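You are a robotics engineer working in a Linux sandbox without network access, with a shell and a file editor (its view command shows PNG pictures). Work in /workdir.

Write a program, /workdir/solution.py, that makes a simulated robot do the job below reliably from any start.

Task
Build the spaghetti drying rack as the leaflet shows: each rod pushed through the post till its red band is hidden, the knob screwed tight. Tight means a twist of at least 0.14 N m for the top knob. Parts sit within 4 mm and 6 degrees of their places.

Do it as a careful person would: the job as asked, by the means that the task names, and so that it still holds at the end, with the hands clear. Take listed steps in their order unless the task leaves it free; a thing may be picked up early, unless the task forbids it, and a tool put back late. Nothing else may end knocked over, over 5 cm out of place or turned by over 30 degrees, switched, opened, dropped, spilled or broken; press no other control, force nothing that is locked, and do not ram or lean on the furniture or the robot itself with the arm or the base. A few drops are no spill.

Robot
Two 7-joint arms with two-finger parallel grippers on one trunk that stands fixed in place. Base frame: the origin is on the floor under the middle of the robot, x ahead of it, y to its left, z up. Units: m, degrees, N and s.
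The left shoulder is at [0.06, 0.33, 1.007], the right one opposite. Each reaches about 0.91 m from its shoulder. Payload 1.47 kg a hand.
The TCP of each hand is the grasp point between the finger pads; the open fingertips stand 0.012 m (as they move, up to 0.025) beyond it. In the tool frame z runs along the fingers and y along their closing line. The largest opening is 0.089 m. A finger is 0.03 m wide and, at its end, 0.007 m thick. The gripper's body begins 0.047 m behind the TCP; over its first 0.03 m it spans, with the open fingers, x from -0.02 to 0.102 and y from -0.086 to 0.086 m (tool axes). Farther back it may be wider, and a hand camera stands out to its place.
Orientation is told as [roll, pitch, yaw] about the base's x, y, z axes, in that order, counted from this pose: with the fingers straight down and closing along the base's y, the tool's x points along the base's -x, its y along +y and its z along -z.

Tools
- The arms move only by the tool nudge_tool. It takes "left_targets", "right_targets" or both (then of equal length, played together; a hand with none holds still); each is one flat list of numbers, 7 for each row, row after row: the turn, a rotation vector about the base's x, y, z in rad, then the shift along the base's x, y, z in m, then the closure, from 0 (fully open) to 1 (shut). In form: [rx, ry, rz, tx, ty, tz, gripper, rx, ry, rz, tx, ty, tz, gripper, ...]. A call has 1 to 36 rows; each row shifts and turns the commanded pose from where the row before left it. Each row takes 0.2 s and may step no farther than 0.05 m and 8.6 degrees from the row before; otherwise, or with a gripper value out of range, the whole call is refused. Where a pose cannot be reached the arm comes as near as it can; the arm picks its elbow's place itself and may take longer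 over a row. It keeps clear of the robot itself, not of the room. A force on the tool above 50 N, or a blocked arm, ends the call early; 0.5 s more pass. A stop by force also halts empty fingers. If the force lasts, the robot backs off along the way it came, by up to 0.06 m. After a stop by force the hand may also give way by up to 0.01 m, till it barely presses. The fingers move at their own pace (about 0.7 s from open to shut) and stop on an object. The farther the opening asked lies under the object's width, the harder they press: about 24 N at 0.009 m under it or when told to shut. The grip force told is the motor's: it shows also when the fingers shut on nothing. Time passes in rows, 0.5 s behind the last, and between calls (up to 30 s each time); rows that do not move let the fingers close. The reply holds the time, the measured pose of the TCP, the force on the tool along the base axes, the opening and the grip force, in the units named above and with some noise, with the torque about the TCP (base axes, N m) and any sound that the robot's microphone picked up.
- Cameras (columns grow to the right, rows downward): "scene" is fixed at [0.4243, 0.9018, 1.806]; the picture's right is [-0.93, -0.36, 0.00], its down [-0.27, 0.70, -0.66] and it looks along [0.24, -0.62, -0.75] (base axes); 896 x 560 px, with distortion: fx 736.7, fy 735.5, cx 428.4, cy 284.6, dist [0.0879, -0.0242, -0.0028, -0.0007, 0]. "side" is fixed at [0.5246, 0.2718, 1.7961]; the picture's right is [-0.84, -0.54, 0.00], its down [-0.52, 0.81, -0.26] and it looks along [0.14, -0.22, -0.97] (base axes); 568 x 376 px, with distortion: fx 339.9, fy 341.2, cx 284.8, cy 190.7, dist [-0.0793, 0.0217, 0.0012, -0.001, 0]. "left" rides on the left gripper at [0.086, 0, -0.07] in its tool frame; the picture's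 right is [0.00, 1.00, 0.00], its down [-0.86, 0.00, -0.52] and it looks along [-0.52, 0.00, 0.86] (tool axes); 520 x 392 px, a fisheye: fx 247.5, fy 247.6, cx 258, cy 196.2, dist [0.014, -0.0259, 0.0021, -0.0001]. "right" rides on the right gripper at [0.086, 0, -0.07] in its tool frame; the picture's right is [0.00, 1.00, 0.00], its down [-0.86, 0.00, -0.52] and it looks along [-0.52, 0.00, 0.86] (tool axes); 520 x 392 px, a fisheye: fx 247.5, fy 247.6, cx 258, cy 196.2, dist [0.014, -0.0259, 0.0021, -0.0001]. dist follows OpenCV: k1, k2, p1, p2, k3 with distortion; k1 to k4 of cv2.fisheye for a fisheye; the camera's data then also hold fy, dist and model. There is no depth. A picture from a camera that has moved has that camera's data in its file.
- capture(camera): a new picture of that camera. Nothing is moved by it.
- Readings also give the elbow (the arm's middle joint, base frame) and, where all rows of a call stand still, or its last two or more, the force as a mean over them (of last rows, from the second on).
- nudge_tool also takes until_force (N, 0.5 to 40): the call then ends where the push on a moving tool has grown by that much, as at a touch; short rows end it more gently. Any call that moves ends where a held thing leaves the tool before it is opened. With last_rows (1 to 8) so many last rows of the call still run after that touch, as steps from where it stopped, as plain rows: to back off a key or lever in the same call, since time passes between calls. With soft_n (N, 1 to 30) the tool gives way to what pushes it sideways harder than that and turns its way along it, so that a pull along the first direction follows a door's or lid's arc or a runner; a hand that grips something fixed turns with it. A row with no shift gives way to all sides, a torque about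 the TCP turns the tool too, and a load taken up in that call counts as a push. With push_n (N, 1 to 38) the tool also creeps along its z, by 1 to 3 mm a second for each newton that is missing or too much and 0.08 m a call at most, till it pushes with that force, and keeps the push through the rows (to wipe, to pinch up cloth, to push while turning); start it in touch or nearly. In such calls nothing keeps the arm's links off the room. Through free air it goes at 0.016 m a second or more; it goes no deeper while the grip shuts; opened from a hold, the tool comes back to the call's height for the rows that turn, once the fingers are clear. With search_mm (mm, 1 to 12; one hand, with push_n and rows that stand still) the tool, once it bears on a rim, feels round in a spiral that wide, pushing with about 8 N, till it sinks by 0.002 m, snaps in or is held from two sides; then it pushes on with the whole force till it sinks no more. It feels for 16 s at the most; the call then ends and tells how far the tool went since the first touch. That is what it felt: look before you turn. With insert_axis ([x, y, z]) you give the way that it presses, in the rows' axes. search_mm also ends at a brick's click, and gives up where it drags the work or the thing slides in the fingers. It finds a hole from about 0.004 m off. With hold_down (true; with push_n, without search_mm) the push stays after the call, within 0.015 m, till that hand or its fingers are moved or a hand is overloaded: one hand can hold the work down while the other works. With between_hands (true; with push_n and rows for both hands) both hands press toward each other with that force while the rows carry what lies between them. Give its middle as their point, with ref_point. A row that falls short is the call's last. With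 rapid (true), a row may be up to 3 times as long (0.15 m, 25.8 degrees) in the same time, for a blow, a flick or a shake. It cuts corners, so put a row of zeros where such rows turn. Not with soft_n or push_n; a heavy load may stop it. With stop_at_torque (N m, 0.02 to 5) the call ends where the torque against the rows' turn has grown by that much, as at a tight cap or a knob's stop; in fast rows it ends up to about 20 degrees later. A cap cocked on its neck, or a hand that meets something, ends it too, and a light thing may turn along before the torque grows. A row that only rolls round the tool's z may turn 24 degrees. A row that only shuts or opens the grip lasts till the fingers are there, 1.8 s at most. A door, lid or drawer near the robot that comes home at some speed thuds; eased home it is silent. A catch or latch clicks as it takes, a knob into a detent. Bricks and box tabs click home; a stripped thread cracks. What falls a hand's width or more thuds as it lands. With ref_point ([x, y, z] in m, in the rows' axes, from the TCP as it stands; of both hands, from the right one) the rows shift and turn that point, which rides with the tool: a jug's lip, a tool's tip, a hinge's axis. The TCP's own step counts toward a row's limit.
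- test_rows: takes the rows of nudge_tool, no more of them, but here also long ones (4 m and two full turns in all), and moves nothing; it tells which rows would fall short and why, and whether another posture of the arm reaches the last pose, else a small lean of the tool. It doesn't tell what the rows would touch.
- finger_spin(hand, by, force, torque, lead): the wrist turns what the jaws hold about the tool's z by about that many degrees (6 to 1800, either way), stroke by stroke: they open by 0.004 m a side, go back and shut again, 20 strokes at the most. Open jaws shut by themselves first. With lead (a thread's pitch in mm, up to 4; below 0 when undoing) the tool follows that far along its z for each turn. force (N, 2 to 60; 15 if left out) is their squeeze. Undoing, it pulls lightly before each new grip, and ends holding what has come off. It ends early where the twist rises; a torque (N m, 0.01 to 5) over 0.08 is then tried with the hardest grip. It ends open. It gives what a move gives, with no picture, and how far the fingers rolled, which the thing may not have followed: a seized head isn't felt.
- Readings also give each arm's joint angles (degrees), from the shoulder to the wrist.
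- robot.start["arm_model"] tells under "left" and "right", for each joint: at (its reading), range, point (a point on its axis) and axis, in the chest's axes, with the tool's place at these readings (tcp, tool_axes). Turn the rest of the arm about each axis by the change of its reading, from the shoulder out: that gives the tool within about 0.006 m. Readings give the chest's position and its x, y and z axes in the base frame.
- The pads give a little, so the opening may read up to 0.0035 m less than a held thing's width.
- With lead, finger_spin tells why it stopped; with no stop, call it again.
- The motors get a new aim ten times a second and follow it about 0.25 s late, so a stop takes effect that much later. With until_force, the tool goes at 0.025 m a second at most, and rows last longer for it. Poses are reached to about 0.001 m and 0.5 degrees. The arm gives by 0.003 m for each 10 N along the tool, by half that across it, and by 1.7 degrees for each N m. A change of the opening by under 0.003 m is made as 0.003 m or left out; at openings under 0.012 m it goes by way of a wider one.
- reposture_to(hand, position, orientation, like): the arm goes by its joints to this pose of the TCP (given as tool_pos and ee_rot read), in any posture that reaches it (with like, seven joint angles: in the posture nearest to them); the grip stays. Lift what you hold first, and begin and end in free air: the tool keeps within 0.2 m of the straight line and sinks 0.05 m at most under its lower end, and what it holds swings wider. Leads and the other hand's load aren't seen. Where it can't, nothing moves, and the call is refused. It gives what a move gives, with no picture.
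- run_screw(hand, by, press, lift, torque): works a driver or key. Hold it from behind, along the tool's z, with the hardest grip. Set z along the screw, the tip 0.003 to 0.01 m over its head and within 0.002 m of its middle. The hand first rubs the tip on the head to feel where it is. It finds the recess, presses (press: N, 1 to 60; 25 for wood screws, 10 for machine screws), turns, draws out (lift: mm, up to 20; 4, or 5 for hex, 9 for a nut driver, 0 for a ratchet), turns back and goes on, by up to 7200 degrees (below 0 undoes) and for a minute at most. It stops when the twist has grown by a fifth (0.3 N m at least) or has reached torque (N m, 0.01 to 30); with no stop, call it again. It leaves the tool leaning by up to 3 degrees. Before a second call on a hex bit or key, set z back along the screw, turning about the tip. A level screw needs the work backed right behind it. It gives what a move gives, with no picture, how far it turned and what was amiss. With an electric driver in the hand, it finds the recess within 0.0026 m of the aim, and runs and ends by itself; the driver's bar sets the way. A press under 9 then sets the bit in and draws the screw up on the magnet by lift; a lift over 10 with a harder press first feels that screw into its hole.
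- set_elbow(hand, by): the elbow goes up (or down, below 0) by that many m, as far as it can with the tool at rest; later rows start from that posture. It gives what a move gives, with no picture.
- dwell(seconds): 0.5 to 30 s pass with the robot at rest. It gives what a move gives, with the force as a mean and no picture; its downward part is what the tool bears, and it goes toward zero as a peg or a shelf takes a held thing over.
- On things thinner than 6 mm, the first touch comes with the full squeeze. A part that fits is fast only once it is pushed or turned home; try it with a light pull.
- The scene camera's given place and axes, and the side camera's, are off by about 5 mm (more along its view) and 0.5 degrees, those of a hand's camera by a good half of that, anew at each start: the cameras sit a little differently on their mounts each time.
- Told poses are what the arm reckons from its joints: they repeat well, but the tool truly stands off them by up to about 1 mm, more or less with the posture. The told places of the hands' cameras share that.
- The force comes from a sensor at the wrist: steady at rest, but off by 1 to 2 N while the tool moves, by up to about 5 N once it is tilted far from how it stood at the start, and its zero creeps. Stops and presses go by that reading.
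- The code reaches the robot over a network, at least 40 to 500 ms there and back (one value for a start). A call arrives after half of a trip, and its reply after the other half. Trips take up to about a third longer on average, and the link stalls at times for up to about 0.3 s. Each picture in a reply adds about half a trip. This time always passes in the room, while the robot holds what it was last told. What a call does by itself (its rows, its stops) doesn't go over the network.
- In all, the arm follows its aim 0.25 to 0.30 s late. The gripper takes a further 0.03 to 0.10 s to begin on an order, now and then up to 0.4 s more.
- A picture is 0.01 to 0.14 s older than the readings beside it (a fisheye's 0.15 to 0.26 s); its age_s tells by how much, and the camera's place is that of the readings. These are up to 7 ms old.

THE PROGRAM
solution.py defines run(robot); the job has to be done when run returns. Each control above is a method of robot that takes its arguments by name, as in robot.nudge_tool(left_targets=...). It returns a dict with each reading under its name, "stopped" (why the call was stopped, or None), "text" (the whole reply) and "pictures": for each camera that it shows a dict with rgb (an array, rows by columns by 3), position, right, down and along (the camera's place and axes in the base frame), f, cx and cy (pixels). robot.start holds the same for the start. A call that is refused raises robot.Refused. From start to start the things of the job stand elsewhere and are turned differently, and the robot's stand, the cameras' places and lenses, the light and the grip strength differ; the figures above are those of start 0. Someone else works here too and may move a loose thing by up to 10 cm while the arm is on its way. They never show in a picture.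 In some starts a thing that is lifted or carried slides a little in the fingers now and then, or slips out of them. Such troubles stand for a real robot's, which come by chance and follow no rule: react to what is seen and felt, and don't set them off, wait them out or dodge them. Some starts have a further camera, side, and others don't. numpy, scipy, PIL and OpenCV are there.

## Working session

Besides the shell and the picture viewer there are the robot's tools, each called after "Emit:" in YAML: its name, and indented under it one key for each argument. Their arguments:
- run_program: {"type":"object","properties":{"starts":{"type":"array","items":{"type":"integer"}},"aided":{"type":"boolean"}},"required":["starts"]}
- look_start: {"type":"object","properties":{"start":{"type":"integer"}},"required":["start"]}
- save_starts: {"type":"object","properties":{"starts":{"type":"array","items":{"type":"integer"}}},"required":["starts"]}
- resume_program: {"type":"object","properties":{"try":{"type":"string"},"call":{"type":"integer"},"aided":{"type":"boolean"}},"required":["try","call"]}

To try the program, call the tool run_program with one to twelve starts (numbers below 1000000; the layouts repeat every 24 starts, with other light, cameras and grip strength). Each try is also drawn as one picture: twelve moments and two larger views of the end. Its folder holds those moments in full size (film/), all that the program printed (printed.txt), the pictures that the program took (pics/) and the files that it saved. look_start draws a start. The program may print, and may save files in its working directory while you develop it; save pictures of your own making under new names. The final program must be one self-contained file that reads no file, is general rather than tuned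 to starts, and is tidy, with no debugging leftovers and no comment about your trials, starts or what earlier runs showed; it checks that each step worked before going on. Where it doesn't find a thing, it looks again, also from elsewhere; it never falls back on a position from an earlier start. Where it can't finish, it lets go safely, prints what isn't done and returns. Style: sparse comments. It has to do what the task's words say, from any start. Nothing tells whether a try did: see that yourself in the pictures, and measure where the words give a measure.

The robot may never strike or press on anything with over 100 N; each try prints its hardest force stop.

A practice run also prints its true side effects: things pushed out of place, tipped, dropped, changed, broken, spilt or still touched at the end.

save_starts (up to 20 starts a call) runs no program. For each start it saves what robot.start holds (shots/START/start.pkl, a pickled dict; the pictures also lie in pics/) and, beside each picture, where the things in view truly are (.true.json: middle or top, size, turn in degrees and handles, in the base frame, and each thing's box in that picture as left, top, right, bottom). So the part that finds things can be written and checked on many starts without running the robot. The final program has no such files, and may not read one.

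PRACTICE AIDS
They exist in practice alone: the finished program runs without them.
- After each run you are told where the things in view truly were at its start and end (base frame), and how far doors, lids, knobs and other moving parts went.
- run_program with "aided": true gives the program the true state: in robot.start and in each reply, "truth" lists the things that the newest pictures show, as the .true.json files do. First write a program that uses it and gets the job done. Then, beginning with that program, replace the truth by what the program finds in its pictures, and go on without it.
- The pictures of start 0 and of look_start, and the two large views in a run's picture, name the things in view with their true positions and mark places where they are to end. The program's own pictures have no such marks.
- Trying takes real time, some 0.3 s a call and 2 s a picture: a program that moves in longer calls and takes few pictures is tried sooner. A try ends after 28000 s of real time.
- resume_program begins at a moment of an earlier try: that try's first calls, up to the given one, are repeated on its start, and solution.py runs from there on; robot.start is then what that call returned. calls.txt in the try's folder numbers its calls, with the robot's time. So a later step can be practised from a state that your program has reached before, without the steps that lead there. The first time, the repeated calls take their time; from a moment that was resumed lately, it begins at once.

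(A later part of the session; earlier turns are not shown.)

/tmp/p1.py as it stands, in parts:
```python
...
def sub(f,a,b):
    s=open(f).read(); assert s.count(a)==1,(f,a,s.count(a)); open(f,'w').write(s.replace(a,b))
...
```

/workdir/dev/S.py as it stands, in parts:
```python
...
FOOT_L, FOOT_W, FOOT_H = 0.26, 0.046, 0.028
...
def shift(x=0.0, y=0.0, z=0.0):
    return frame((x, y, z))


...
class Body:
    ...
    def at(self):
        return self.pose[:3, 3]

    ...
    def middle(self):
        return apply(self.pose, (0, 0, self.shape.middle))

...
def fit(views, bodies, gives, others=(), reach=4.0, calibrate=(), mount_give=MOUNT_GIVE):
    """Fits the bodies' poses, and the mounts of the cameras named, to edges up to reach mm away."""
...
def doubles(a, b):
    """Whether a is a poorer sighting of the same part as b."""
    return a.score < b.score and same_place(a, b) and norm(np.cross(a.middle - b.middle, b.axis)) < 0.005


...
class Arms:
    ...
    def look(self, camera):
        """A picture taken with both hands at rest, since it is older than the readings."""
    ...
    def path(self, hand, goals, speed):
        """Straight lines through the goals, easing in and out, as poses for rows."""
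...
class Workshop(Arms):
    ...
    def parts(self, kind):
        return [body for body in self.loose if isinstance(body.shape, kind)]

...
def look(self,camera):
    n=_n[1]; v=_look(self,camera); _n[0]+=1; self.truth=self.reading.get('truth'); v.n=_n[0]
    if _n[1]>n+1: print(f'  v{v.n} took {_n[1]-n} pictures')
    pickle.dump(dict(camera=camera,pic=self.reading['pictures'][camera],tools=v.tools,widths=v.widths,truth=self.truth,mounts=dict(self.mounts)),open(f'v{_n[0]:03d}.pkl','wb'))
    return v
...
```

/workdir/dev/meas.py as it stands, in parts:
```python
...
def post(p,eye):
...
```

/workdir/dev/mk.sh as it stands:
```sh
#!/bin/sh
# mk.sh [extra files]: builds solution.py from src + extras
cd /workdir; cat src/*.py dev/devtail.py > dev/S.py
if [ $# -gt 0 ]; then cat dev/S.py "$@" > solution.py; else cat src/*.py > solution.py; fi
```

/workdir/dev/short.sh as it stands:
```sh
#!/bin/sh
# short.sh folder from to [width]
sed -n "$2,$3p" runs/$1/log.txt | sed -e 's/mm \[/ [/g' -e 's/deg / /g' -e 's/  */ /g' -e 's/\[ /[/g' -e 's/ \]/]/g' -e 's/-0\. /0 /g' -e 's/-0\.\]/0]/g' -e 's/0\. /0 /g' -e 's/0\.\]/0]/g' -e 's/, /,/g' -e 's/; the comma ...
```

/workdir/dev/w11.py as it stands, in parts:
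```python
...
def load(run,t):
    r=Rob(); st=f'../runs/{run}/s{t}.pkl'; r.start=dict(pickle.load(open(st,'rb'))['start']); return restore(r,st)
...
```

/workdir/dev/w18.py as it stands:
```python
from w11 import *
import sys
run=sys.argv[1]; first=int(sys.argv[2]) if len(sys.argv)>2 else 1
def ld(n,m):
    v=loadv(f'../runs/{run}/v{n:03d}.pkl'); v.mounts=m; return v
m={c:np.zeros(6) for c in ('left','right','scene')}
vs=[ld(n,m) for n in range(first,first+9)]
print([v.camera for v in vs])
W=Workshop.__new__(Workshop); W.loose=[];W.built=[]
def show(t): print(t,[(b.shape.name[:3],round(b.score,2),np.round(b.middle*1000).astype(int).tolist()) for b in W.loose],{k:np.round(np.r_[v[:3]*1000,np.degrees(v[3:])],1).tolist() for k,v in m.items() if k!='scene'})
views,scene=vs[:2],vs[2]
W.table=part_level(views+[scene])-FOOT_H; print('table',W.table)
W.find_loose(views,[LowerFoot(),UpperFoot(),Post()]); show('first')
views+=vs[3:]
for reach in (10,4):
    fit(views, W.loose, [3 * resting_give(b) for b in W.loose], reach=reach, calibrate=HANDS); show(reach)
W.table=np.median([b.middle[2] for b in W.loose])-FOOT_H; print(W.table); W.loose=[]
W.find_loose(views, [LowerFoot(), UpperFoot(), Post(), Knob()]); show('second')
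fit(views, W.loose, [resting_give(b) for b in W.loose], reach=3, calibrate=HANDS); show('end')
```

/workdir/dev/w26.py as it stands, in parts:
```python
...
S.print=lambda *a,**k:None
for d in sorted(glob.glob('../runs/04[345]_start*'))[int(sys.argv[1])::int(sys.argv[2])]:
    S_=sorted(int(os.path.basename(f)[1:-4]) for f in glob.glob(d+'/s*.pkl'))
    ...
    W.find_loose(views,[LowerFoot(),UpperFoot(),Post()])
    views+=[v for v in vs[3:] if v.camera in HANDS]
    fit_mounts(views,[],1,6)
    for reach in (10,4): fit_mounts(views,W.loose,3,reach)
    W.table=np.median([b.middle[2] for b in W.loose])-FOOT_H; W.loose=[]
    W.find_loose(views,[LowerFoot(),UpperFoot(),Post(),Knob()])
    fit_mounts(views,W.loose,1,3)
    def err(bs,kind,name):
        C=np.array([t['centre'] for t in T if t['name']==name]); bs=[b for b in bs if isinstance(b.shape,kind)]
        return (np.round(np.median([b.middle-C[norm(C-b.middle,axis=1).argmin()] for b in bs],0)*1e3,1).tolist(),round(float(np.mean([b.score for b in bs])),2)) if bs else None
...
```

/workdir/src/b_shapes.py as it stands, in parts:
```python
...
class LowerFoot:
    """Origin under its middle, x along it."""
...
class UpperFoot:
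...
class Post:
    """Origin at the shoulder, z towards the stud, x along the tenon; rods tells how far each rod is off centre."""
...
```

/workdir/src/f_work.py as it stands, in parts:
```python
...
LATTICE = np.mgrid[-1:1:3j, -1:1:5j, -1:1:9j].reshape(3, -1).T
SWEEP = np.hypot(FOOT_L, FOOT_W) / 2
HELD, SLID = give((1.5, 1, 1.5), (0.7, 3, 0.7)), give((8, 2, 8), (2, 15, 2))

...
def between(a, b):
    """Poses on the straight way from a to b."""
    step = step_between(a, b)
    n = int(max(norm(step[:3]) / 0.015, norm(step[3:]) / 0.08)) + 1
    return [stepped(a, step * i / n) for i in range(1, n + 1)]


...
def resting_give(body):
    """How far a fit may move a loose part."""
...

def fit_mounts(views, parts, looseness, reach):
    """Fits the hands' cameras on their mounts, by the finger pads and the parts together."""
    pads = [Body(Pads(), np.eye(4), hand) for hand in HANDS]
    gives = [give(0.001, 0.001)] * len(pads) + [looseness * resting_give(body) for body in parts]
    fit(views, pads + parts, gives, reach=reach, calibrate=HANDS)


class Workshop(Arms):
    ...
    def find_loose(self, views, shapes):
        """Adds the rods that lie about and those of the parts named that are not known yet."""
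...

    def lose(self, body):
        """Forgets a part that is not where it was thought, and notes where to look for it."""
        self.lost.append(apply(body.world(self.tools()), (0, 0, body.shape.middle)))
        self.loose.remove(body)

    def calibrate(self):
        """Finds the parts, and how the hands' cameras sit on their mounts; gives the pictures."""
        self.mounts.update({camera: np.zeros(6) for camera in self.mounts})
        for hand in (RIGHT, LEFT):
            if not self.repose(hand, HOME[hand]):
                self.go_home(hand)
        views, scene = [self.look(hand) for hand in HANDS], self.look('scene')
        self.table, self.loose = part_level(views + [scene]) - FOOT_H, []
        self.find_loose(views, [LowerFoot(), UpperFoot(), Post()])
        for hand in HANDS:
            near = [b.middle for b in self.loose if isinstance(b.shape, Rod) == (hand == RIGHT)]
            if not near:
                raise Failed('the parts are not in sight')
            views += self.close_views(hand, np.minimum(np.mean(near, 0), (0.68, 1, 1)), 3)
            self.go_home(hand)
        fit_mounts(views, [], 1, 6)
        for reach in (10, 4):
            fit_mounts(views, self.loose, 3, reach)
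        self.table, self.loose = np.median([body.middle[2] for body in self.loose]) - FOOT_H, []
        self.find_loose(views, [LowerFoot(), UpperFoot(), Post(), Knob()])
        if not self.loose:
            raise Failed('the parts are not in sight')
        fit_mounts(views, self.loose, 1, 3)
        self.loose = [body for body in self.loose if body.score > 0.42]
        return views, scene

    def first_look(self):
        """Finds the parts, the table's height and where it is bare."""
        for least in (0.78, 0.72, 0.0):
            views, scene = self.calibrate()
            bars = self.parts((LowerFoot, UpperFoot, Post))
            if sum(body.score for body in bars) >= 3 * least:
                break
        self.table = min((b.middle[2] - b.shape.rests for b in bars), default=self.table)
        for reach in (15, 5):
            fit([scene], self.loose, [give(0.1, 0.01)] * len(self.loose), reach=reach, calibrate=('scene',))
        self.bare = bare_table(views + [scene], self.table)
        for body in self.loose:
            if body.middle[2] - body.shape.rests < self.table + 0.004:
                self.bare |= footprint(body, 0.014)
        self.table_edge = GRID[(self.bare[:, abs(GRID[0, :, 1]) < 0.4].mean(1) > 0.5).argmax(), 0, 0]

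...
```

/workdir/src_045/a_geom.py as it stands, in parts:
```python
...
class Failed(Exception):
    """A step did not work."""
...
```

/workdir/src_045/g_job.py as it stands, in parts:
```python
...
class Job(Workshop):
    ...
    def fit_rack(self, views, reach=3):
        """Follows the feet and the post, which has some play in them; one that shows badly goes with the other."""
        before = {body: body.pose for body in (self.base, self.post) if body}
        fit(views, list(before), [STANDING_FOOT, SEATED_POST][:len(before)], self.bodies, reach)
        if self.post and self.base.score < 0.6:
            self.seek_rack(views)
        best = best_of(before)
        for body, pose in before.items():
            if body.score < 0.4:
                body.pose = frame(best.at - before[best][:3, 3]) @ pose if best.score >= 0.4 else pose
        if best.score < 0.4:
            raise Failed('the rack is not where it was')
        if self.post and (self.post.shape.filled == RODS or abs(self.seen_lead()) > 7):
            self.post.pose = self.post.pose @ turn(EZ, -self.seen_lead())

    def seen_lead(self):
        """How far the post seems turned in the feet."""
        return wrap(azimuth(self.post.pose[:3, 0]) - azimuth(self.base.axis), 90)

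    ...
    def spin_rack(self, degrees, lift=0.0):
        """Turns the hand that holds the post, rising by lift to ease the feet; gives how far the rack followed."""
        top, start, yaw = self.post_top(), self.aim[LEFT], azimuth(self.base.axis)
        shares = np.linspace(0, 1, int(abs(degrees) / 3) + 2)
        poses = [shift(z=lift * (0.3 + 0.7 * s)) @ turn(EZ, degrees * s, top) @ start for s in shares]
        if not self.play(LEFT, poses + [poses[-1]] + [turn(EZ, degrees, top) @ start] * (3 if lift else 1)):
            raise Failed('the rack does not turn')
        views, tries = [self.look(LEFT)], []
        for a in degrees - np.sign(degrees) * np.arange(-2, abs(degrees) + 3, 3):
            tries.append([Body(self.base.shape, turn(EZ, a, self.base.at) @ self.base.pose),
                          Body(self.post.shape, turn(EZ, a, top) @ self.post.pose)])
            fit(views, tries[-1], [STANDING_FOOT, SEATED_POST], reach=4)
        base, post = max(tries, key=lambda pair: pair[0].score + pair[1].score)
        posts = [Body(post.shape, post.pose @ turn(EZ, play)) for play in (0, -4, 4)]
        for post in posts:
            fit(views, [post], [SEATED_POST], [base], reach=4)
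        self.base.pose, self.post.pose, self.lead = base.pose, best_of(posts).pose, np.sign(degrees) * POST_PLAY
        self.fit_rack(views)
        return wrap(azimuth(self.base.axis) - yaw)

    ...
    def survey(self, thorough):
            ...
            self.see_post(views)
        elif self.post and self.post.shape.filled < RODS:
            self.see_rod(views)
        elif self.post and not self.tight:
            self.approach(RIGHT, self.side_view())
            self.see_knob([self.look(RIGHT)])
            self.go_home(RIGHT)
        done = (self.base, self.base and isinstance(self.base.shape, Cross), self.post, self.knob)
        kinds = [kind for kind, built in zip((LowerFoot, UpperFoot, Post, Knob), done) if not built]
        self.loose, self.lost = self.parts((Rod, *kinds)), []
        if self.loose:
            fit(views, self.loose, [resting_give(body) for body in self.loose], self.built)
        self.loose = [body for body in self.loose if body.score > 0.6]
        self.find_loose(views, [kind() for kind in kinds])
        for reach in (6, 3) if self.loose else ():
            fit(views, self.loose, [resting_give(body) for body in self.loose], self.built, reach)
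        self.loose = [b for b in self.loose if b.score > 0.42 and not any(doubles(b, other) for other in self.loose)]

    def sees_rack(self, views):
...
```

```bash
cd /workdir/dev; sh short.sh 2>/dev/null; cd ..; sh dev/short.sh 043_start213 1 12; cd dev; python3 w18.py 043_start213 | sed "s/('rod', [^)]*), //g" | cut -c1-330; sed -n '/^def part_level/,/^def bare_table/p' ../src/d_find.py | head -150
```

```text
STEP finding the parts 0.0 call 0
 repose right True [-38,7,-3,101,0,71,138] [39,-49,-33,151,-41,34,23]
 repose left True [39,-14,-13,116,-3,77,-153] [38,-52,-37,151,-42,35,18]
 knob_at 0.75 mid [0.555 0.408 0.766] axis [0.03 -0.01 1.]
 site [0.602 0.156 0.7395] room 0.1619535
STEP the lower foot 59.9 call 19
 v10 refit lower foot 0.98 [0.5 0.4 -0.6] [0 0.2 -0.3] err [-1,1,-1]
 v11 refit lower foot 0.96 [0 0 0] [0 -0.1 0] err [-1,1,-1]
 feel left 30 went 29.6 False F[0 0.2 0]
 v12 hold lower foot 0.91 moved [0.4 0.7 0.4] [-0.2 0.2 -0.2] err [-1,1,-1] w0.046
 v13 hold lower foot 0.97 moved [0.9 -1.5 0.6] [0.1 0.3 -0.1] err [-1,0,-2] w0.046
 feel left 14 went 8.1 True F[0 0.5 -1.8]
['left', 'right', 'scene', 'left', 'left', 'left', 'right', 'right', 'right']
table 0.7170000000000001
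first [('upp', 0.82, [755, 376, 759]), ('low', 0.81, [733, 131, 751])] {'left': [0.0, 0.0, 0.0, 0.0, 0.0, 0.0], 'right': [0.0, 0.0, 0.0, 0.0, 0.0, 0.0]}
10 [('upp', 0.67, [751, 373, 762]), ('low', 0.75, [730, 126, 754])] {'left': [-5.5, 3.0, -3.2, 0.2, 1.6, 0.7], 'right': [-0.3, 1.1, -1.4, -0.4, 0.0, 0.0]}
4 [('upp', 0.67, [751, 373, 762]), ('low', 0.75, [730, 127, 754])] {'left': [-5.4, 3.2, -3.2, 0.3, 1.6, 0.6], 'right': [-0.4, 1.0, -1.6, -0.4, 0.0, 0.1]}
0.7369384758964965
  knob_at 0.64 mid [0.558 0.406 0.768] axis [ 0.06 -0.02  1.  ]
second [('low', 0.76, [729, 123, 755]), ('upp', 0.67, [751, 373, 762]), ('pos', 0.51, [697, 467, 765]), ('kno', 0.64, [558, 406, 768])] {'left': [-5.4, 3.2, -3.2, 0.3, 1.6, 0.6], 'right': [-0.4, 1.0, -1.6, -0.4, 0.0, 0.1]}
end [('low', 0.8, [730, 123, 756]), ('upp', 0.68, [752, 373, 762]), ('pos', 0.6, [697, 467, 767]), ('kno', 0.63, [558, 407, 770])] {'left': [-4.9, 2.0, -5.0, 0.2, 1.3, 0.6], 'right': [-0.3, 0.9, -1.6, -0.4, -0.0, 0.2]}
def part_level(views):
    """The height at which the views agree best on where there is wood; blurred first, as the rods repeat."""
    def agreement(z, blur):
        maps = np.array([woodness(top_down(view, z, step=2)) for view in views]) ** 2
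        maps += [cv2.blur(wood, (blur, blur)) - wood for wood in np.nan_to_num(maps)]
        maps = maps[:, np.isfinite(maps).sum(0) >= 2]
        return np.nanmin(maps, 0).sum() / np.nanmax(maps, 0).sum()
    coarse = max(np.arange(0.62, 0.9, 0.02), key=lambda z: agreement(z, 5))
    return max(coarse + np.arange(-0.015, 0.016, 0.005), key=lambda z: agreement(z, 1))


def bare_table(views, z):
```

```bash
cd /workdir; python3 - <<'E'
exec(open('/tmp/p1.py').read())
sub('src/f_work.py','''        fit_mounts(views, [], 1, 6)
        for reach in (10, 4):
            fit_mounts(views, self.loose, 3, reach)
''','''        fit_mounts(views, [], 6)
        for reach in (10, 4):
            fit(views, self.loose, [3 * resting_give(body) for body in self.loose], reach=reach)
''')
sub('src/f_work.py','''        fit_mounts(views, self.loose, 1, 3)
''','''        for reach in (4, 2.5):
            fit_mounts(views, [body for body in self.loose if body.score > 0.42], reach)
''')
sub('src/f_work.py','def fit_mounts(views, parts, looseness, reach):','def fit_mounts(views, parts, reach):')
sub('src/f_work.py','[looseness * resting_give(body) for body in parts]','[resting_give(body) for body in parts]')
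s=open('dev/w26.py').read()
s=s.replace('''    fit_mounts(views,[],1,6)
    for reach in (10,4): fit_mounts(views,W.loose,3,reach)
''','''    fit_mounts(views,[],6)
    for reach in (10,4): fit(views,W.loose,[3*resting_give(b) for b in W.loose],reach=reach)
''').replace('''    fit_mounts(views,W.loose,1,3)
''','''    for reach in (4,2.5): fit_mounts(views,[b for b in W.loose if b.score>.42],reach)
    W.loose=[b for b in W.loose if b.score>.42]
''')
open('dev/w26.py','w').write(s)
E
sh dev/mk.sh dev/empty.py; cd dev
(OMP_NUM_THREADS=1 timeout 575 python3 w26.py 0 2 > /tmp/o0 2>&1 &  OMP_NUM_THREADS=1 timeout 575 python3 w26.py 1 2 > /tmp/o1 2>&1; wait); sort /tmp/o0 /tmp/o1 | sed 's/, /,/g'
```

```text
133 13 [0.8,0.4,1.0] 0.9 up [1.5,-0.3,-0.6] 0.94 bars 0.91 tab -0.2 -0.1 [0.2,0.81,0.5] [0.2,0.81,0.4]
145 13 [-0.5,0.7,-0.5] 0.86 up [1.7,0.7,-1.3] 0.89 bars 0.88 tab -0.9 -0.3 [0.2,0.75,0.3] [0.4,0.73,0.5]
202 13 [-1.3,0.5,-0.5] 0.86 up [1.9,-0.7,-0.9] 0.9 bars 0.87 tab -0.6 -0.5 [0.1,0.81,0.4] [1.0,0.75,0.2]
205 13 [-0.5,0.6,-0.2] 0.9 up [0.9,0.1,-0.5] 0.94 bars 0.93 tab -0.8 -0.7 [0.2,0.8,0.2] [0.1,0.88,0.3]
207 14 [-0.2,1.5,1.3] 0.88 up [0.1,0.4,-0.5] 0.93 bars 0.92 tab 0.6 0.5 [0.0,0.9,0.3] [0.2,0.84,0.3]
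210 13 [1.1,-0.3,0.4] 0.92 up [0.3,0.5,-0.5] 0.9 bars 0.87 tab 0.3 0.7 [0.5,0.65,0.4] [0.2,0.8,0.6]
213 13 [-0.7,0.5,-0.8] 0.92 up [-0.6,0.2,-0.8] 0.87 bars 0.85 tab -0.4 -0.5 [0.3,0.7,0.2] [0.2,0.65,0.4]
214 13 [0.3,1.1,0.4] 0.91 up [0.3,-0.9,-0.6] 0.92 bars 0.88 tab -0.2 -0.1 [0.3,0.82,0.6] [0.2,0.69,0.4]
215 13 [0.4,1.3,0.7] 0.91 up [1.3,-0.7,-0.2] 0.89 bars 0.88 tab 0.5 0.5 [0.0,0.86,0.2] [0.2,0.75,0.2]
216 14 [-0.5,0.7,0.3] 0.93 up [0.1,-0.9,-0.6] 0.94 bars 0.92 tab 0.1 0.1 [0.1,0.86,0.2] [0.6,0.71,0.1]
217 13 [0.8,1.5,0.2] 0.85 up [0.8,-0.3,0.1] 0.87 bars 0.86 tab 0.5 0.8 [1.1,0.65,0.2] [0.1,0.78,0.6]
218 13 [0.4,0.4,0.6] 0.92 up [1.5,-0.2,0.1] 0.9 bars 0.87 tab -0.1 -0.1 [0.2,0.86,0.2] [0.1,0.64,0.1]
218 13 [0.5,0.4,0.6] 0.92 up [1.1,0.2,0.1] 0.9 bars 0.88 tab -0.3 7.3 [0.1,0.84,0.2] [0.5,0.65,0.2]
219 13 [0.9,-0.8,0.9] 0.9 up [0.1,0.0,-0.7] 0.94 bars 0.9 tab -0.4 -0.0 [0.1,0.82,0.3] [1.1,0.73,0.6]
220 13 [1.0,-1.0,0.2] 0.9 up [0.1,-0.6,-1.3] 0.85 bars 0.82 tab -1.1 -0.8 [0.1,0.74,0.5] [0.3,0.83,0.3]
221 13 [-1.1,-1.3,-0.8] 0.82 up [0.0,-0.1,-2.1] 0.93 bars 0.91 tab -1.9 -0.8 [0.4,0.62,0.4] [0.5,0.83,0.3]
222 13 [-0.9,0.7,-1.2] 0.88 up [0.5,0.3,-1.3] 0.93 bars 0.9 tab -1.8 -1.7 [0.1,0.86,0.8] [0.2,0.88,0.4]
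223 13 [0.2,0.6,-0.2] 0.87 up [0.9,-0.4,-0.5] 0.93 bars 0.9 tab -0.6 -0.9 [0.5,0.69,0.3] [0.2,0.86,0.2]
224 13 [0.8,-1.0,0.3] 0.88 up [2.4,1.2,-2.6] 0.76 bars 0.74 tab -2.2 -1.7 [0.2,0.76,0.6] [0.1,0.73,0.2]
224 13 [0.8,-1.1,0.4] 0.88 up [2.4,1.0,-2.7] 0.76 bars 0.73 tab -2.2 -1.7 [0.2,0.79,0.7] [0.2,0.72,0.2]
225 13 [0.6,-0.1,0.3] 0.89 up [0.6,-0.4,-0.9] 0.93 bars 0.9 tab -0.7 -0.7 [0.1,0.82,0.4] [0.4,0.63,0.7]
226 13 [3.2,2.5,-2.9] 0.7 up [0.8,0.3,-0.6] 0.79 bars 0.78 tab -0.4 0.1 [0.1,0.9,0.2] [0.7,0.74,0.5]
227 12 [-0.6,-0.2,-0.5] 0.88 up [1.7,-0.2,-0.3] 0.9 bars 0.59 tab -0.5 -5.1 [0.1,0.9,0.4] [0.1,0.8,0.1]
228 13 [-0.0,0.2,-0.2] 0.88 up [-0.6,-0.2,0.8] 0.88 bars 0.84 tab -0.2 -0.7 [0.1,0.87,0.7] [0.3,0.77,0.5]
229 13 [-1.5,0.7,-0.6] 0.91 up [-0.2,-1.0,-1.4] 0.91 bars 0.87 tab -1.1 -1.3 [0.0,0.83,0.3] [0.9,0.72,0.4]
230 13 [0.5,-1.4,0.9] 0.9 up [-0.0,0.0,-1.8] 0.92 bars 0.91 tab -1.7 -2.3 [0.2,0.83,0.5] [0.9,0.81,0.3]
231 13 [-0.8,0.1,-1.3] 0.89 up [-0.2,0.3,-3.5] 0.78 bars 0.8 tab -1.6 -1.8 [0.5,0.68,0.5] [0.4,0.78,0.6]
232 13 [0.8,0.7,0.0] 0.91 up [0.6,0.1,-0.6] 0.91 bars 0.88 tab -0.7 -0.7 [0.2,0.88,0.2] [0.4,0.7,0.3]
233 13 [0.0,0.1,-0.1] 0.89 up [0.6,-0.3,-0.5] 0.94 bars 0.91 tab -0.5 -0.7 [0.1,0.81,0.4] [0.2,0.71,0.3]
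234 13 [-0.4,-0.7,0.4] 0.89 up [0.6,0.4,-0.4] 0.92 bars 0.88 tab -0.1 0.5 [0.1,0.76,0.3] [0.3,0.71,0.2]
235 13 [0.3,-0.4,-0.2] 0.88 up [1.5,-0.7,-0.6] 0.93 bars 0.87 tab -0.8 -1.2 [0.6,0.59,0.3] [0.1,0.68,0.3]
236 13 [0.2,0.2,-0.3] 0.89 up [0.9,-0.5,-0.4] 0.94 bars 0.9 tab -0.5 -0.4 [0.2,0.83,0.3] [0.6,0.75,0.6]
237 13 [-0.9,0.7,-0.3] 0.87 up [0.7,0.2,-0.5] 0.9 bars 0.87 tab -0.1 -0.0 [0.1,0.79,0.3] [0.4,0.71,0.3]
240 13 [-0.6,0.7,0.2] 0.92 up [0.2,0.2,-0.5] 0.94 bars 0.89 tab -0.4 -0.3 [0.0,0.76,0.5] [0.8,0.73,0.4]
248 13 [-0.2,1.0,-0.9] 0.88 up [1.2,-0.7,-0.8] 0.94 bars 0.92 tab -0.6 -1.2 [0.1,0.89,0.3] [0.5,0.8,0.4]
259 13 [0.7,0.1,0.2] 0.89 up [0.1,-0.2,-0.5] 0.92 bars 0.87 tab -0.2 -0.3 [0.2,0.82,0.3] [0.7,0.58,0.3]
```

```bash
cd /workdir/dev; python3 - <<'E'
s=open('w26.py').read()
s=s.replace("for d in sorted(glob.glob('../runs/04[345]_start*'))[int(sys.argv[1])::int(sys.argv[2])]:","for d in [sorted(glob.glob(f'../runs/0*_start{r}'))[-1] for r in sys.argv[1:]]:")
s=s.replace("    views+=[v","    show=lambda t:print(t,round(W.table,3),[(b.shape.name[:3],round(b.score,2),np.round(b.middle*1e3).astype(int).tolist()) for b in W.loose if b.shape.name!='rod' or b.score<.8],len(W.parts(Rod)))\n    show('first')\n    views+=[v")
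s=s.replace("    W.table=np.median","    show('fit')\n    W.table=np.median").replace("    for reach in (4,2.5)","    show('second')\n    for reach in (4,2.5)").replace("    def err(","    show('end'); print(sorted(np.round(b.middle[1]*1e3) for b in W.parts(Rod)),[(t['name'],t['centre']) for t in vs[0].truth if t['name'] in('rack post','lower foot','upper foot')])\n    def err(")
open('w28.py','w').write(s)
E
(OMP_NUM_THREADS=1 python3 w28.py 207 216 > /tmp/o0 2>&1 &  OMP_NUM_THREADS=1 python3 w28.py 227 > /tmp/o1 2>&1; wait); cat /tmp/o0 /tmp/o1 | sed 's/, /,/g; s/np.float64//g'; sed -n '/^def same_place/,/^def find_knob/p' ../src/d_find.py
```

```text
first 0.742 [('low',0.88,[727,142,754]),('upp',0.84,[775,336,761]),('pos',0.81,[687,462,769])] 9
fit 0.742 [('low',0.85,[728,143,754]),('upp',0.88,[776,336,761]),('pos',0.82,[689,464,766])] 9
second 0.738 [('rod',0.75,[756,-275,758]),('upp',0.88,[776,336,761]),('low',0.85,[728,143,754]),('pos',0.83,[689,464,766]),('kno',0.8,[553,322,766])] 10
end 0.738 [('rod',0.73,[747,-271,766]),('upp',0.93,[776,336,761]),('low',0.94,[729,142,755]),('pos',0.88,[689,463,766]),('kno',0.82,[554,322,766])] 10
[(-271.0),(-270.0),(-242.0),(-212.0),(-183.0),(-156.0),(-125.0),(-97.0),(-68.0),(-39.0)] [('lower foot',[0.729,0.141,0.754]),('upper foot',[0.776,0.336,0.762]),('rack post',[0.691,0.463,0.766])]
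207 14 [-0.2,1.5,1.3] 0.88 up [0.1,0.4,-0.5] 0.93 bars 0.92 tab 0.6 0.5 [0.0,0.9,0.3] [0.2,0.84,0.3]
first 0.747 [('upp',0.97,[733,324,763]),('low',0.92,[714,94,756]),('pos',0.89,[700,421,767])] 9
fit 0.747 [('upp',0.86,[733,324,762]),('low',0.9,[714,94,755]),('pos',0.84,[699,421,766])] 9
second 0.739 [('rod',0.79,[735,-348,757]),('low',0.9,[714,94,755]),('upp',0.86,[733,324,762]),('pos',0.84,[699,421,766]),('kno',0.78,[542,213,760])] 10
end 0.739 [('low',0.92,[714,94,754]),('upp',0.94,[732,324,761]),('pos',0.89,[699,421,766]),('kno',0.84,[542,213,760])] 10
[(-345.0),(-345.0),(-318.0),(-289.0),(-261.0),(-234.0),(-204.0),(-176.0),(-147.0),(-119.0)] [('lower foot',[0.714,0.094,0.754]),('upper foot',[0.732,0.325,0.762]),('rack post',[0.701,0.421,0.766])]
216 14 [-0.5,0.7,0.3] 0.93 up [0.1,-0.9,-0.6] 0.94 bars 0.92 tab 0.1 0.1 [0.1,0.86,0.2] [0.6,0.71,0.1]
first 0.742 [('upp',0.83,[736,331,755]),('low',0.73,[682,-253,750]),('pos',0.62,[699,427,769])] 9
fit 0.742 [('rod',0.75,[672,-264,766]),('rod',0.78,[680,-351,765]),('rod',0.77,[665,-178,766]),('rod',0.79,[670,-237,766]),('rod',0.79,[675,-293,765]),('rod',0.79,[678,-324,765]),('rod',0.8,[664,-150,768]),('rod',0.79,[662,-121,768]),('upp',0.8,[734,324,763]),('low',0.54,[682,-251,736]),('pos',0.76,[701,420,767])] 9
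second 0.737 [('upp',0.8,[734,324,763]),('low',0.7,[718,86,755]),('kno',0.83,[549,334,766])] 9
end 0.737 [('upp',0.9,[734,325,762]),('low',0.87,[717,86,754]),('kno',0.85,[549,335,766])] 9
[(-351.0),(-323.0),(-293.0),(-264.0),(-237.0),(-206.0),(-178.0),(-149.0),(-120.0)] [('lower foot',[0.717,0.087,0.754]),('upper foot',[0.732,0.325,0.762]),('rack post',[0.701,0.421,0.766])]
227 12 [-0.6,-0.2,-0.5] 0.88 up [1.7,-0.2,-0.3] 0.9 bars 0.59 tab -0.5 -5.1 [0.1,0.9,0.4] [0.1,0.8,0.1]
def same_place(a, b):
    return norm(a.middle - b.middle) < 0.025 and abs(a.axis @ b.axis) > 0.9


def doubles(a, b):
    """Whether a is a poorer sighting of the same part as b."""
    return a.score < b.score and same_place(a, b) and norm(np.cross(a.middle - b.middle, b.axis)) < 0.005


def find_rods(views, table, known, rods):
    """Finds loose rods other than those given."""
    rods, count = list(rods), len(rods)
    for view in views:
        colour = np.nan_to_num(top_down(view, table + 0.02, known))
        bands = bar_scores(redness(colour), BAND_L, 2 * ROD_R, 0.009)
        sticks = bar_scores(woodness(colour), ROD_L, 2 * ROD_R, 0.009)
        for point, yaw in peaks(np.sqrt(np.clip(bands, 0, 1) * np.clip(sticks, 0, 1)), 0.03, 0.009, 14, 0.12):
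            rod = Body(Rod(), lying(point + (table + 0.02) * EZ, yaw))
            fit([view], [rod], [give((5, 8, 5), (3, 3, 0.1))], known, reach=6)
            fit([view], [rod], [give((2, 4, 2), (2, 1, 0.1))], known, reach=2)
            sight = unit(rod.at - view.pose[:3, 3])
            if rod.score > 0.7 and all(norm(np.cross(other.at - rod.at, sight)) > 0.011 for other in rods):
                rods.append(rod)
    return rods[count:]


def band_offset(views, hole, known):
    """How far along the hole a rod's band is from the middle, going by the red that shows; 0 if none does."""
    places = np.arange(-ROD_L / 2, ROD_L / 2, 0.001)
    points, red = apply(hole, np.outer(places, EZ) + (ROD_R - 0.001) * EY), np.zeros(len(places), bool)
    for view in views:
        px = view.project(points)
        seen = view.inside(px) & ~hidden(points, view.pose[:3, 3], view.solids + solids_of(known, view.tools))
        red |= seen & (redness(view.sample(px[None])[0]) > 0.45)
    runs = np.split(places, np.flatnonzero(np.diff(red)) + 1)[int(not red[0])::2]
    band = max(runs, key=len, default=())
    if len(band) < 2:
        return 0.0
    outer = band[abs(band).argmax()]
    return outer - np.sign(outer) * BAND_L / 2


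def centre_post(post, rods):
    """Moves the post to where the lines of its rods meet."""
    holes = [post.pose @ hole_frame(k) for k in range(len(rods))]
    aside = [apply(inv(hole), rod.at)[0] for hole, rod in zip(holes, rods)]
    slopes = np.array([np.r_[hole[:3, 0], np.cross(hole[:3, 3] - post.at, hole[:3, 0])] for hole in holes])
    weighted = slopes.T * [(rod.score / 0.0007) ** 2 for rod in rods]
    prior = np.diag(give((3, 3, 0.01), (0.3, 0.3, 0.01)) ** -2)
    post.pose = stepped(post.pose, np.linalg.solve(weighted @ slopes + prior, weighted @ aside))


def threaded_rods(view, post, known):
    """The rods in the post as this view shows them; None for one of which no end is seen."""
    def bed(k):
        return post.pose @ hole_frame(k) @ shift(y=ROD_R - HOLE_R)

    rods = [Body(Rod(), bed(k) @ shift(z=off)) for k, off in enumerate(post.shape.rods)]
    scene = [body for body in known if body is not post] + [Body(Post(seated=True), post.pose)] + rods
    for reach in (8, 4):
        fit([view], rods, [give((2, 0.3, 0.1), (0.3, 3, 0.1))] * len(rods), scene, reach)
        centre_post(post, rods)
        for k, (rod, off) in enumerate(zip(rods, post.shape.rods)):
            rod.pose = frame(bed(k)[:3, 3], rod.pose[:3, :3]) @ shift(z=off)
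    for rod in rods:
        slide([view], rod, along(EZ, 0.06, 0.001), scene)
    fit([view], rods, [give((1, 0.3, 3), (0.3, 1, 0.1))] * len(rods), scene, reach=2)

    def seen(rod):
        ends = apply(rod.pose, [(0, ROD_R, s * (ROD_L / 2 + d)) for s in (-1, 1) for d in (-0.004, 0.004)])
        free = ~hidden(ends, view.pose[:3, 3], view.solids + solids_of(scene, view.tools))
        return rod.score > 0.5 and (free & view.inside(view.project(ends))).reshape(2, 2).all(1).any()

    return [rod if seen(rod) else None for rod in rods]


def stub_at(view, shape, pose, known):
    """Fits the end of a round part from several starts, since a gleam beside a flank looks like its edge."""
    across = unit(np.cross(EZ, pose[:3, 3] - view.pose[:3, 3]))
    ends = [Body(shape, frame(offset) @ pose) for offset in along(across, 0.002, 0.001)]
    for end in ends:
        fit([view], [end], [give(2, 0.3)], known, reach=1.5)
    return max(ends, key=lambda end: end.score + contrasts(view, end, np.zeros((1, 3)), known).mean() / 2)


def stud_offset(view, post, knob, known):
    """The way from the knob's mouth to the stud's tip; only its part across the sight is sure."""
    top = stub_at(view, Stub(POST_R, 0.04, WOOD), post.pose @ shift(z=POST_H), known)
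    neck = stub_at(view, Stub(NECK_R, 0.013, RED), knob.world(view.tools) @ turn(EX, 180), known)
    return apply(top.pose, STUD_H * EZ) - neck.at


def tenon_error(views, post, feet):
    """How much farther the mortise lies from the held post's tip than their poses say."""
    slopes, errors = [np.diag((1 / 4, 1 / 4, 1 / 1.5))], [np.zeros(3)]
    for view in views:
        pose = post.world(view.tools)
        sight = unit(feet.at + FOOT_H * EZ - view.pose[:3, 3])
        across = unit(np.cross(EZ, sight))
        tenons = [Body(Tenon(), frame(up + aside) @ pose)
                  for up in along(EZ, 0.008) for aside in along(across, 0.006, 0.003)]
        for tenon in tenons:
            fit([view], [tenon], [give(2, 0.3)], reach=2)
        tenon, cross = best_of(tenons), Body(feet.shape, feet.pose)
        fit([view], [cross], [give(4, 0.3)], [tenon], reach=5)
        fit([view], [cross], [give(2, 1)], [tenon], reach=1.5)
        if min(tenon.score, cross.score) > 0.6:
            error = apply(cross.pose - feet.pose, FOOT_H * EZ) - apply(tenon.pose - pose, -TENON_H * EZ)
            slopes.append(np.array([across / 0.3, np.cross(sight, across) / 0.9]))
            errors.append(slopes[-1] @ error)
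    return np.linalg.lstsq(np.vstack(slopes), np.concatenate(errors), rcond=None)[0]


def find_knob(views, table, known):
```

```bash
cd /workdir; sed -n '/^def bar_scores/,/^def same_place/p' src/d_find.py
```

```text
def bar_scores(image, length, width, margin, yaws=YAWS):
    """For each yaw and cell, how much brighter a rectangle there is than its border."""
    r = np.arange(-int(length / 2 / CELL) - 8, int(length / 2 / CELL) + 9) * CELL
    offsets, scores = np.stack(np.meshgrid(r, r, 0, indexing='ij'), -1)[:, :, 0], []
    for yaw in yaws:
        u, v = abs(offsets @ bearing(yaw)) - length / 2, abs(offsets @ bearing(yaw + 90)) - width / 2
        inner = np.clip(0.5 - np.maximum(u, v) / CELL, 0, 1)
        sides, ends = (u < 0) & (v > CELL / 2) & (v < margin), (v < 0) & (u > CELL / 2) & (u < margin)
        kernel = inner / inner.sum() - 0.7 * sides / sides.sum() - 0.3 * ends / ends.sum()
        scores.append(cv2.filter2D(image, -1, kernel))
    return np.array(scores)


def peaks(scores, length, width, count, least):
    """The best places and yaws, each more than a length or a width from the others."""
    best, which = scores.max(0), scores.argmax(0)
    for _ in range(count):
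        i = np.unravel_index(best.argmax(), best.shape)
        if best[i] < least:
            return
        yaw, away = YAWS[which[i]], GRID - GRID[i]
        best[(abs(away @ bearing(yaw)) < length) & (abs(away @ bearing(yaw + 90)) < width)] = -1
        yield GRID[i], yaw


def best_of(bodies):
    return max(bodies, key=lambda body: body.score, default=None)


def foot_at(views, shape, point, yaw, known):
    foot = Body(shape, upright(point - FOOT_H * EZ, yaw))
    fit(views, [foot], [give((12, 12, 8), (0.5, 3, 5))], known, reach=10)
    slide(views, foot, along(EX, 0.03), known)
    fit(views, [foot], [give(6, (1, 3, 3))], known)
    return foot


def post_at(views, point, yaw, known):
    """Tries the post both ways round and at every roll."""
    line = Body(Post([0] * RODS), lying(point, yaw) @ shift(z=-0.13))
    fit(views, [line], [give((12, 8, 12), (3, 5, 12))], known, reach=10)
    ways = [line.pose, line.pose @ turn(EY, 180, (0, 0, 0.13))]
    posts = [Body(Post(), way @ turn(EZ, roll)) for way in ways for roll in range(-90, 90, 15)]
    post = max(posts, key=lambda body: slide(views, body, along(EZ, 0.05), known))
    fit(views, [post], [give(4, (2, 2, 10))], known)
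    return post


def knob_at(views, point, known):
    """Tries the knob standing, on its head and on its side."""
    middle = shift(z=-KNOB_H / 2)
    ways = [frame(point), frame(point) @ turn(EX, 180)] + [lying(point, yaw) for yaw in range(0, 360, 30)]
    knobs = [Body(Knob(), way @ middle) for way in ways]
    for knob in knobs:
        fit(views, [knob], [give(8, (8, 8, 0.1))], known, reach=8)
    return best_of(knobs)


def find_bars(views, table, shapes, known):
    """Finds the feet and the post; a shape that is not seen is left out."""
    level, candidates, found = table + FOOT_H, [], []
    wood = cv2.morphologyEx(agreed(views, level, woodness, known), cv2.MORPH_CLOSE, np.ones((5, 5)))
    for point, yaw in peaks(bar_scores(wood, 0.27, 0.041, 0.012), 0.16, 0.03, 8, 0.1):
        point = point + level * EZ
        for shape in shapes:
            if isinstance(shape, Post):
                candidates.append(post_at(views, point, yaw, known))
            else:
                candidates += [foot_at(views, shape, point, yaw + turned, known)
                               for turned in ((0, 90) if isinstance(shape, Cross) else (0,))]
    for body in sorted(candidates, key=lambda body: -body.score):
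        taken = any(body.shape.name == other.shape.name or same_place(body, other) for other in found)
        if body.score > 0.5 and not taken:
            found.append(body)
    return found


def same_place(a, b):
```

```bash
cd /workdir; python3 - <<'E'
exec(open('/tmp/p1.py').read())
between('src/f_work.py',"        self.table, self.loose = np.median([body.middle[2]","        return views, scene",'''        earlier = self.parts(BARS)
        self.table, self.loose = np.median([body.middle[2] for body in self.loose]) - FOOT_H, []
        self.find_loose(views, [kind() for kind in (*BARS, Knob)])
        for body in earlier:
            again = self.parts(type(body.shape))
            if body.score > max([0.65] + [other.score + 0.05 for other in again]):
                self.loose = [other for other in self.loose if other not in again] + [body]
        for reach in (4, 2.5):
            fit_mounts(views, [body for body in self.loose if body.score > 0.42], reach)
        self.sift_loose()
''')
sub('src/f_work.py',"self.find_loose(views, [LowerFoot(), UpperFoot(), Post()])","self.find_loose(views, [kind() for kind in BARS])")
sub('src/f_work.py',"bars = self.parts((LowerFoot, UpperFoot, Post))","bars = self.parts(BARS)")
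sub('src/f_work.py',"SWEEP = np.hypot(FOOT_L, FOOT_W) / 2\n","SWEEP, BARS = np.hypot(FOOT_L, FOOT_W) / 2, (LowerFoot, UpperFoot, Post)\n")
sub('src/f_work.py',"for least in (0.78, 0.72, 0.0):","for least in (0.72, 0.68, 0.0):")
sub('src/f_work.py','''    def lose(self, body):''','''    def sift_loose(self):
        """Drops the sightings that are poor or that double a better one."""
        self.loose = [b for b in self.loose if b.score > 0.42 and not any(doubles(b, other) for other in self.loose)]

    def lose(self, body):''')
sub('src/g_job.py','''        self.loose = [b for b in self.loose if b.score > 0.42 and not any(doubles(b, other) for other in self.loose)]
''','''        self.sift_loose()
''')
sub('src/g_job.py',"zip((LowerFoot, UpperFoot, Post, Knob), done)","zip((*BARS, Knob), done)")
# the post's height stays near its seat
sub('src/g_job.py','''        before = {body: body.pose for body in (self.base, self.post) if body}
        fit(views''','''        self.seat_post()
        before = {body: body.pose for body in (self.base, self.post) if body}
        fit(views''')
sub('src/g_job.py','''    def seen_lead(self):''','''    def seat_post(self):
        """Keeps the post's height near that of its seat, since pictures from above show it poorly."""
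        if self.post:
            rise = self.post.at[2] - self.base.at[2] - FOOT_H
            self.post.pose = shift(z=np.clip(rise, -0.002, 0.005) - rise) @ self.post.pose

    def seen_lead(self):''')
sub('src/g_job.py','''        views, tries = [self.look(LEFT)], []
''','''        views, tries = [self.look(LEFT)], []
        self.seat_post()
''')
E
sed -n '/    def calibrate/,/    def room/p' src/f_work.py; sh dev/short.sh 045_start226 300 345 150
```

```text
    def calibrate(self):
        """Finds the parts, and how the hands' cameras sit on their mounts; gives the pictures."""
        self.mounts.update({camera: np.zeros(6) for camera in self.mounts})
        for hand in (RIGHT, LEFT):
            if not self.repose(hand, HOME[hand]):
                self.go_home(hand)
        views, scene = [self.look(hand) for hand in HANDS], self.look('scene')
        self.table, self.loose = part_level(views + [scene]) - FOOT_H, []
        self.find_loose(views, [kind() for kind in BARS])
        for hand in HANDS:
            near = [b.middle for b in self.loose if isinstance(b.shape, Rod) == (hand == RIGHT)]
            if not near:
                raise Failed('the parts are not in sight')
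            views += self.close_views(hand, np.minimum(np.mean(near, 0), (0.68, 1, 1)), 3)
            self.go_home(hand)
        fit_mounts(views, [], 6)
        for reach in (10, 4):
            fit(views, self.loose, [3 * resting_give(body) for body in self.loose], reach=reach)
        earlier = self.parts(BARS)
        self.table, self.loose = np.median([body.middle[2] for body in self.loose]) - FOOT_H, []
        self.find_loose(views, [kind() for kind in (*BARS, Knob)])
        for body in earlier:
            again = self.parts(type(body.shape))
            if body.score > max([0.65] + [other.score + 0.05 for other in again]):
                self.loose = [other for other in self.loose if other not in again] + [body]
        for reach in (4, 2.5):
            fit_mounts(views, [body for body in self.loose if body.score > 0.42], reach)
        self.sift_loose()
        return views, scene

    def first_look(self):
        """Finds the parts, the table's height and where it is bare."""
        for least in (0.72, 0.68, 0.0):
            views, scene = self.calibrate()
            bars = self.parts(BARS)
            if sum(body.score for body in bars) >= 3 * least:
                break
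        self.table = min((b.middle[2] - b.shape.rests for b in bars), default=self.table)
        for reach in (15, 5):
            fit([scene], self.loose, [give(0.1, 0.01)] * len(self.loose), reach=reach, calibrate=('scene',))
        self.bare = bare_table(views + [scene], self.table)
        for body in self.loose:
            if body.middle[2] - body.shape.rests < self.table + 0.004:
                self.bare |= footprint(body, 0.014)
        self.table_edge = GRID[(self.bare[:, abs(GRID[0, :, 1]) < 0.4].mean(1) > 0.5).argmax(), 0, 0]

    def room(self, ignore=()):
 v203 rack 0.96 [0 0 0] [0 0 0] err [-2,-1,0]; 0.81 [0 0 0] [0 0 -0.5] err [0,-1,-1]; tilt 1.8
 spin -7 lift 0.0 -> 0; hand 66
 v204 rack 0.97 [-0.8 0.8 0] [0 0 -0.1] err [-2,-2,0]; 0.77 [-0.3 0.2 -1.1] [0.8 1.5 1.1] err [0,-1,-1]; tilt 0.7
 v205 rack 0.96 [0 0 0] [0 0 0] err [-2,-1,0]; 0.87 [0 0 0] [0 0 0] err [0,0,-1]; tilt 1.0
 spin -15 lift 0.0 -> -1; hand 85
 v206 rack 0.96 [0 0 0] [0 0 0] err [-1,-1,0]; 0.88 [0 0 0] [0 0 0] err [0,-1,-2]; tilt 1.1
 spin -7 lift 0.0 -> -1; hand 77
 v207 rack 0.95 [0 0 0] [0 0 0] err [-2,-1,0]; 0.82 [0 0 0] [0 0 0] err [0,-1,-2]; tilt 1.2
 spin -7 lift 0.0 -> -1; hand 71
 v208 rack 0.94 [0 0 0] [0 0 0] err [-2,-1,0]; 0.82 [0.1 0 -0.1] [0 0 -0.6] err [-1,0,-1]; tilt 1.2
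 spin -6 lift 0.0 -> -0; hand 64
 v209 rack 0.98 [-0.7 0.5 0] [0 0 -0.1] err [-2,-2,0]; 0.84 [-0.8 0.2 0.1] [0.2 1. 1.] err [0,0,0]; tilt 0.7
 v210 rack 0.97 [0 0 0] [0 0 0] err [-2,-2,0]; 0.88 [0 0.1 0] [0 0 -0.4] err [0,-1,-1]; tilt 1.2
 spin -14 lift 0.0 -> -0; hand 84
 v211 rack 0.95 [0 0 0] [0 0 0] err [-2,-1,0]; 0.84 [0.1 0 0] [0 0 -0.5] err [0,-1,-2]; tilt 1.0
 spin -6 lift 0.0 -> -0; hand 78
Trouble with rod 3: the rack does not turn.
 feel left 60 went 60.7 False F[0.4 0.8 -0.2]
 v214 rack 0.59 [0.3 -0.6 0.1] [0 0 -0.1] err [-2,-1,0]; 0.61 [-2. -2.7 1.4] [-0.9 0.3 0.6] err [2,-1,1]; tilt 0.5
 band -112
 v214 survey [('fee',0.59,[-2,-1,0]),('pos',0.61,[2,-1,1]),('rod',0.69,[3,7,-3]),('rod',0.65,[3,7,-1]),('rod',0.69,[3,7,-2]),('rod',0.66,[4,12,2]),('k
STEP rod 3 1204.7 call 718
 v215 rack 0.97 [-0.4 1.8 0] [0 0 0] err [-3,-2,0]; 0.71 [0.7 0.5 -0.8] [0.2 0.5 0] err [1,0,0]; tilt 0.1
 v216 rack 0.97 [-0.4 -0.4 0] [0 0 0] err [-2,-2,0]; 0.80 [0.2 2. -0.7] [0.5 -0.2 0.3] err [0,0,-1]; tilt 0.5
 v217 rack 0.97 [0 0 0] [0 0 0] err [-1,-1,0]; 0.86 [0 0 0] [0 0 0] err [0,-1,-1]; tilt 1.0
 spin -14 lift 0.0 -> -1; hand 84
 v218 rack 0.97 [0 0 0] [0 0 0] err [-1,-1,0]; 0.84 [0 0 0] [0 0 0] err [0,-1,-1]; tilt 1.0
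 spin -6 lift 0.0 -> -0; hand 78
 v219 rack 0.97 [0 0 0] [0 0 0] err [-1,-1,0]; 0.85 [0 0 0] [0 0 0.5] err [0,-1,-1]; tilt 1.1
 spin -6 lift 0.0 -> -0; hand 72
 v220 rack 0.96 [0 0 0] [0 0 0] err [-1,-1,0]; 0.80 [0.1 0 0] [0 0 -0.4] err [0,-1,-1]; tilt 1.1
 spin -6 lift 0.0 -> -0; hand 66
 v221 rack 0.97 [0 0 0] [0 0 0] err [-1,0,0]; 0.83 [0 -0.1 -0.1] [0 0 -0.6] err [0,-1,-2]; tilt 1.2
 spin -6 lift 0.0 -> -0; hand 61
 v222 rack 0.98 [-0.7 1. 0] [0 0 -0.1] err [-1,-1,0]; 0.83 [-0.8 0.8 0.4] [0.2 0.9 1.2] err [0,0,0]; tilt 0.7
 v223 rack 0.97 [0 0 0] [0 0 0] err [-1,0,0]; 0.87 [0 0.1 0] [0 0 -0.4] err [0,0,-1]; tilt 1.1
 spin -14 lift 0.0 -> -0; hand 84
 v224 rack 0.97 [0 0 0] [0 0 0] err [-1,0,0]; 0.86 [0 0 0] [0 0 -0.1] err [0,0,-1]; tilt 1.0
 spin -6 lift 0.0 -> -0; hand 78
 v225 rack 0.96 [0 0 0] [0 0 0] err [-1,0,0]; 0.84 [0 0 0.1] [0 0 0.4] err [0,0,-2]; tilt 1.1
 spin -6 lift 0.0 -> -0; hand 73
 v226 rack 0.96 [0 0 0] [0 0 0] err [-1,0,0]; 0.81 [0 0 0] [0 0 0] err [-1,-1,-2]; tilt 1.0
 spin -6 lift 0.0 -> 0; hand 67
 v227 rack 0.96 [0 0 0] [0 0 0] err [-1,0,0]; 0.83 [0 0 0] [0 0 0] err [0,-1,-2]; tilt 1.0
 spin -6 lift 0.0 -> -0; hand 61
Trouble with rod 3: the rack does not turn.
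```

```bash
cd /workdir; python3 - <<'E'
exec(open('/tmp/p1.py').read())
sub('src/f_work.py','''        self.sift_loose()
        return views, scene''','''        self.sift_loose()
        if not self.loose:
            raise Failed('the parts are not in sight')
        return views, scene''')
E
cat > /tmp/t4.py <<'E'
import re,glob,numpy as np,pickle,os
out=[]
for d in sorted(glob.glob('runs/04[345]_start*')):
    S=sorted(glob.glob(d+'/s*.pkl'),key=lambda f:int(os.path.basename(f)[1:-4]))
    P=[pickle.load(open(f,'rb')) for f in S]; P=[s for s in P if s['rack'][1]]
    if not P: continue
    c=np.array([s['rack'][0][3][:2,3]-P[0]['site'][:2] for s in P])*1e3
    L=open(d+'/log.txt').read(); room=re.findall(r'room (\S+)',L)[-1][:5]
    out.append(f"{d[-3:]} {room} {np.round(c[np.linalg.norm(c,axis=1).argmax()]).astype(int).tolist()} sp{L.count('  spin ')} T{L.count('Trouble')}")
print(' | '.join(out))
E
python3 /tmp/t4.py; grep -n 'FOOT_L' src/a_geom.py | head -2
```

```text
133 at [12, 3] sp5 T1 | 145 at [-2, -4] sp5 T2 | 202 0.146 [-2, 10] sp19 T1 | 205 0.164 [0, 5] sp19 T1 | 207 0.161 [8, 4] sp23 T0 | 210 0.161 [16, -6] sp18 T1 | 213 0.161 [-3, 7] sp14 T2 | 214 0.165 [12, 23] sp19 T3 | 215 0.164 [14, -6] sp20 T0 | 216 0.161 [-1, 16] sp18 T1 | 217 0.164 [15, -4] sp22 T0 | 218 0.159 [13, 8] sp19 T0 | 219 0.162 [2, -16] sp24 T1 | 220 0.161 [3, 12] sp12 T0 | 221 0.140 [-4, 9] sp18 T1 | 222 0.162 [13, -1] sp21 T2 | 223 0.166 [23, 2] sp29 T0 | 224 for [36, 30] sp24 T11 | 225 0.164 [-5, 15] sp19 T0 | 227 0.140 [0, 6] sp16 T1 | 228 0.162 [5, -7] sp17 T1 | 233 0.162 [7, -8] sp18 T0 | 235 0.144 [9, -3] sp17 T1 | 224 0.141 [21, 14] sp25 T2 | 226 0.144 [-17, 44] sp71 T20 | 229 0.167 [12, -9] sp18 T1 | 230 0.159 [-21, 11] sp25 T1 | 231 0.163 [-6, 2] sp11 T0 | 232 0.161 [14, -2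] sp17 T0 | 234 0.165 [-10, 11] sp18 T2 | 236 0.164 [13, -1] sp17 T0 | 237 0.165 [4, 18] sp17 T3 | 240 0.166 [11, 22] sp18 T0 | 248 0.141 [-5, 10] sp16 T2 | 259 0.144 [1, -14] sp18 T1
11:FOOT_L, FOOT_W, FOOT_H = 0.26, 0.046, 0.028
```

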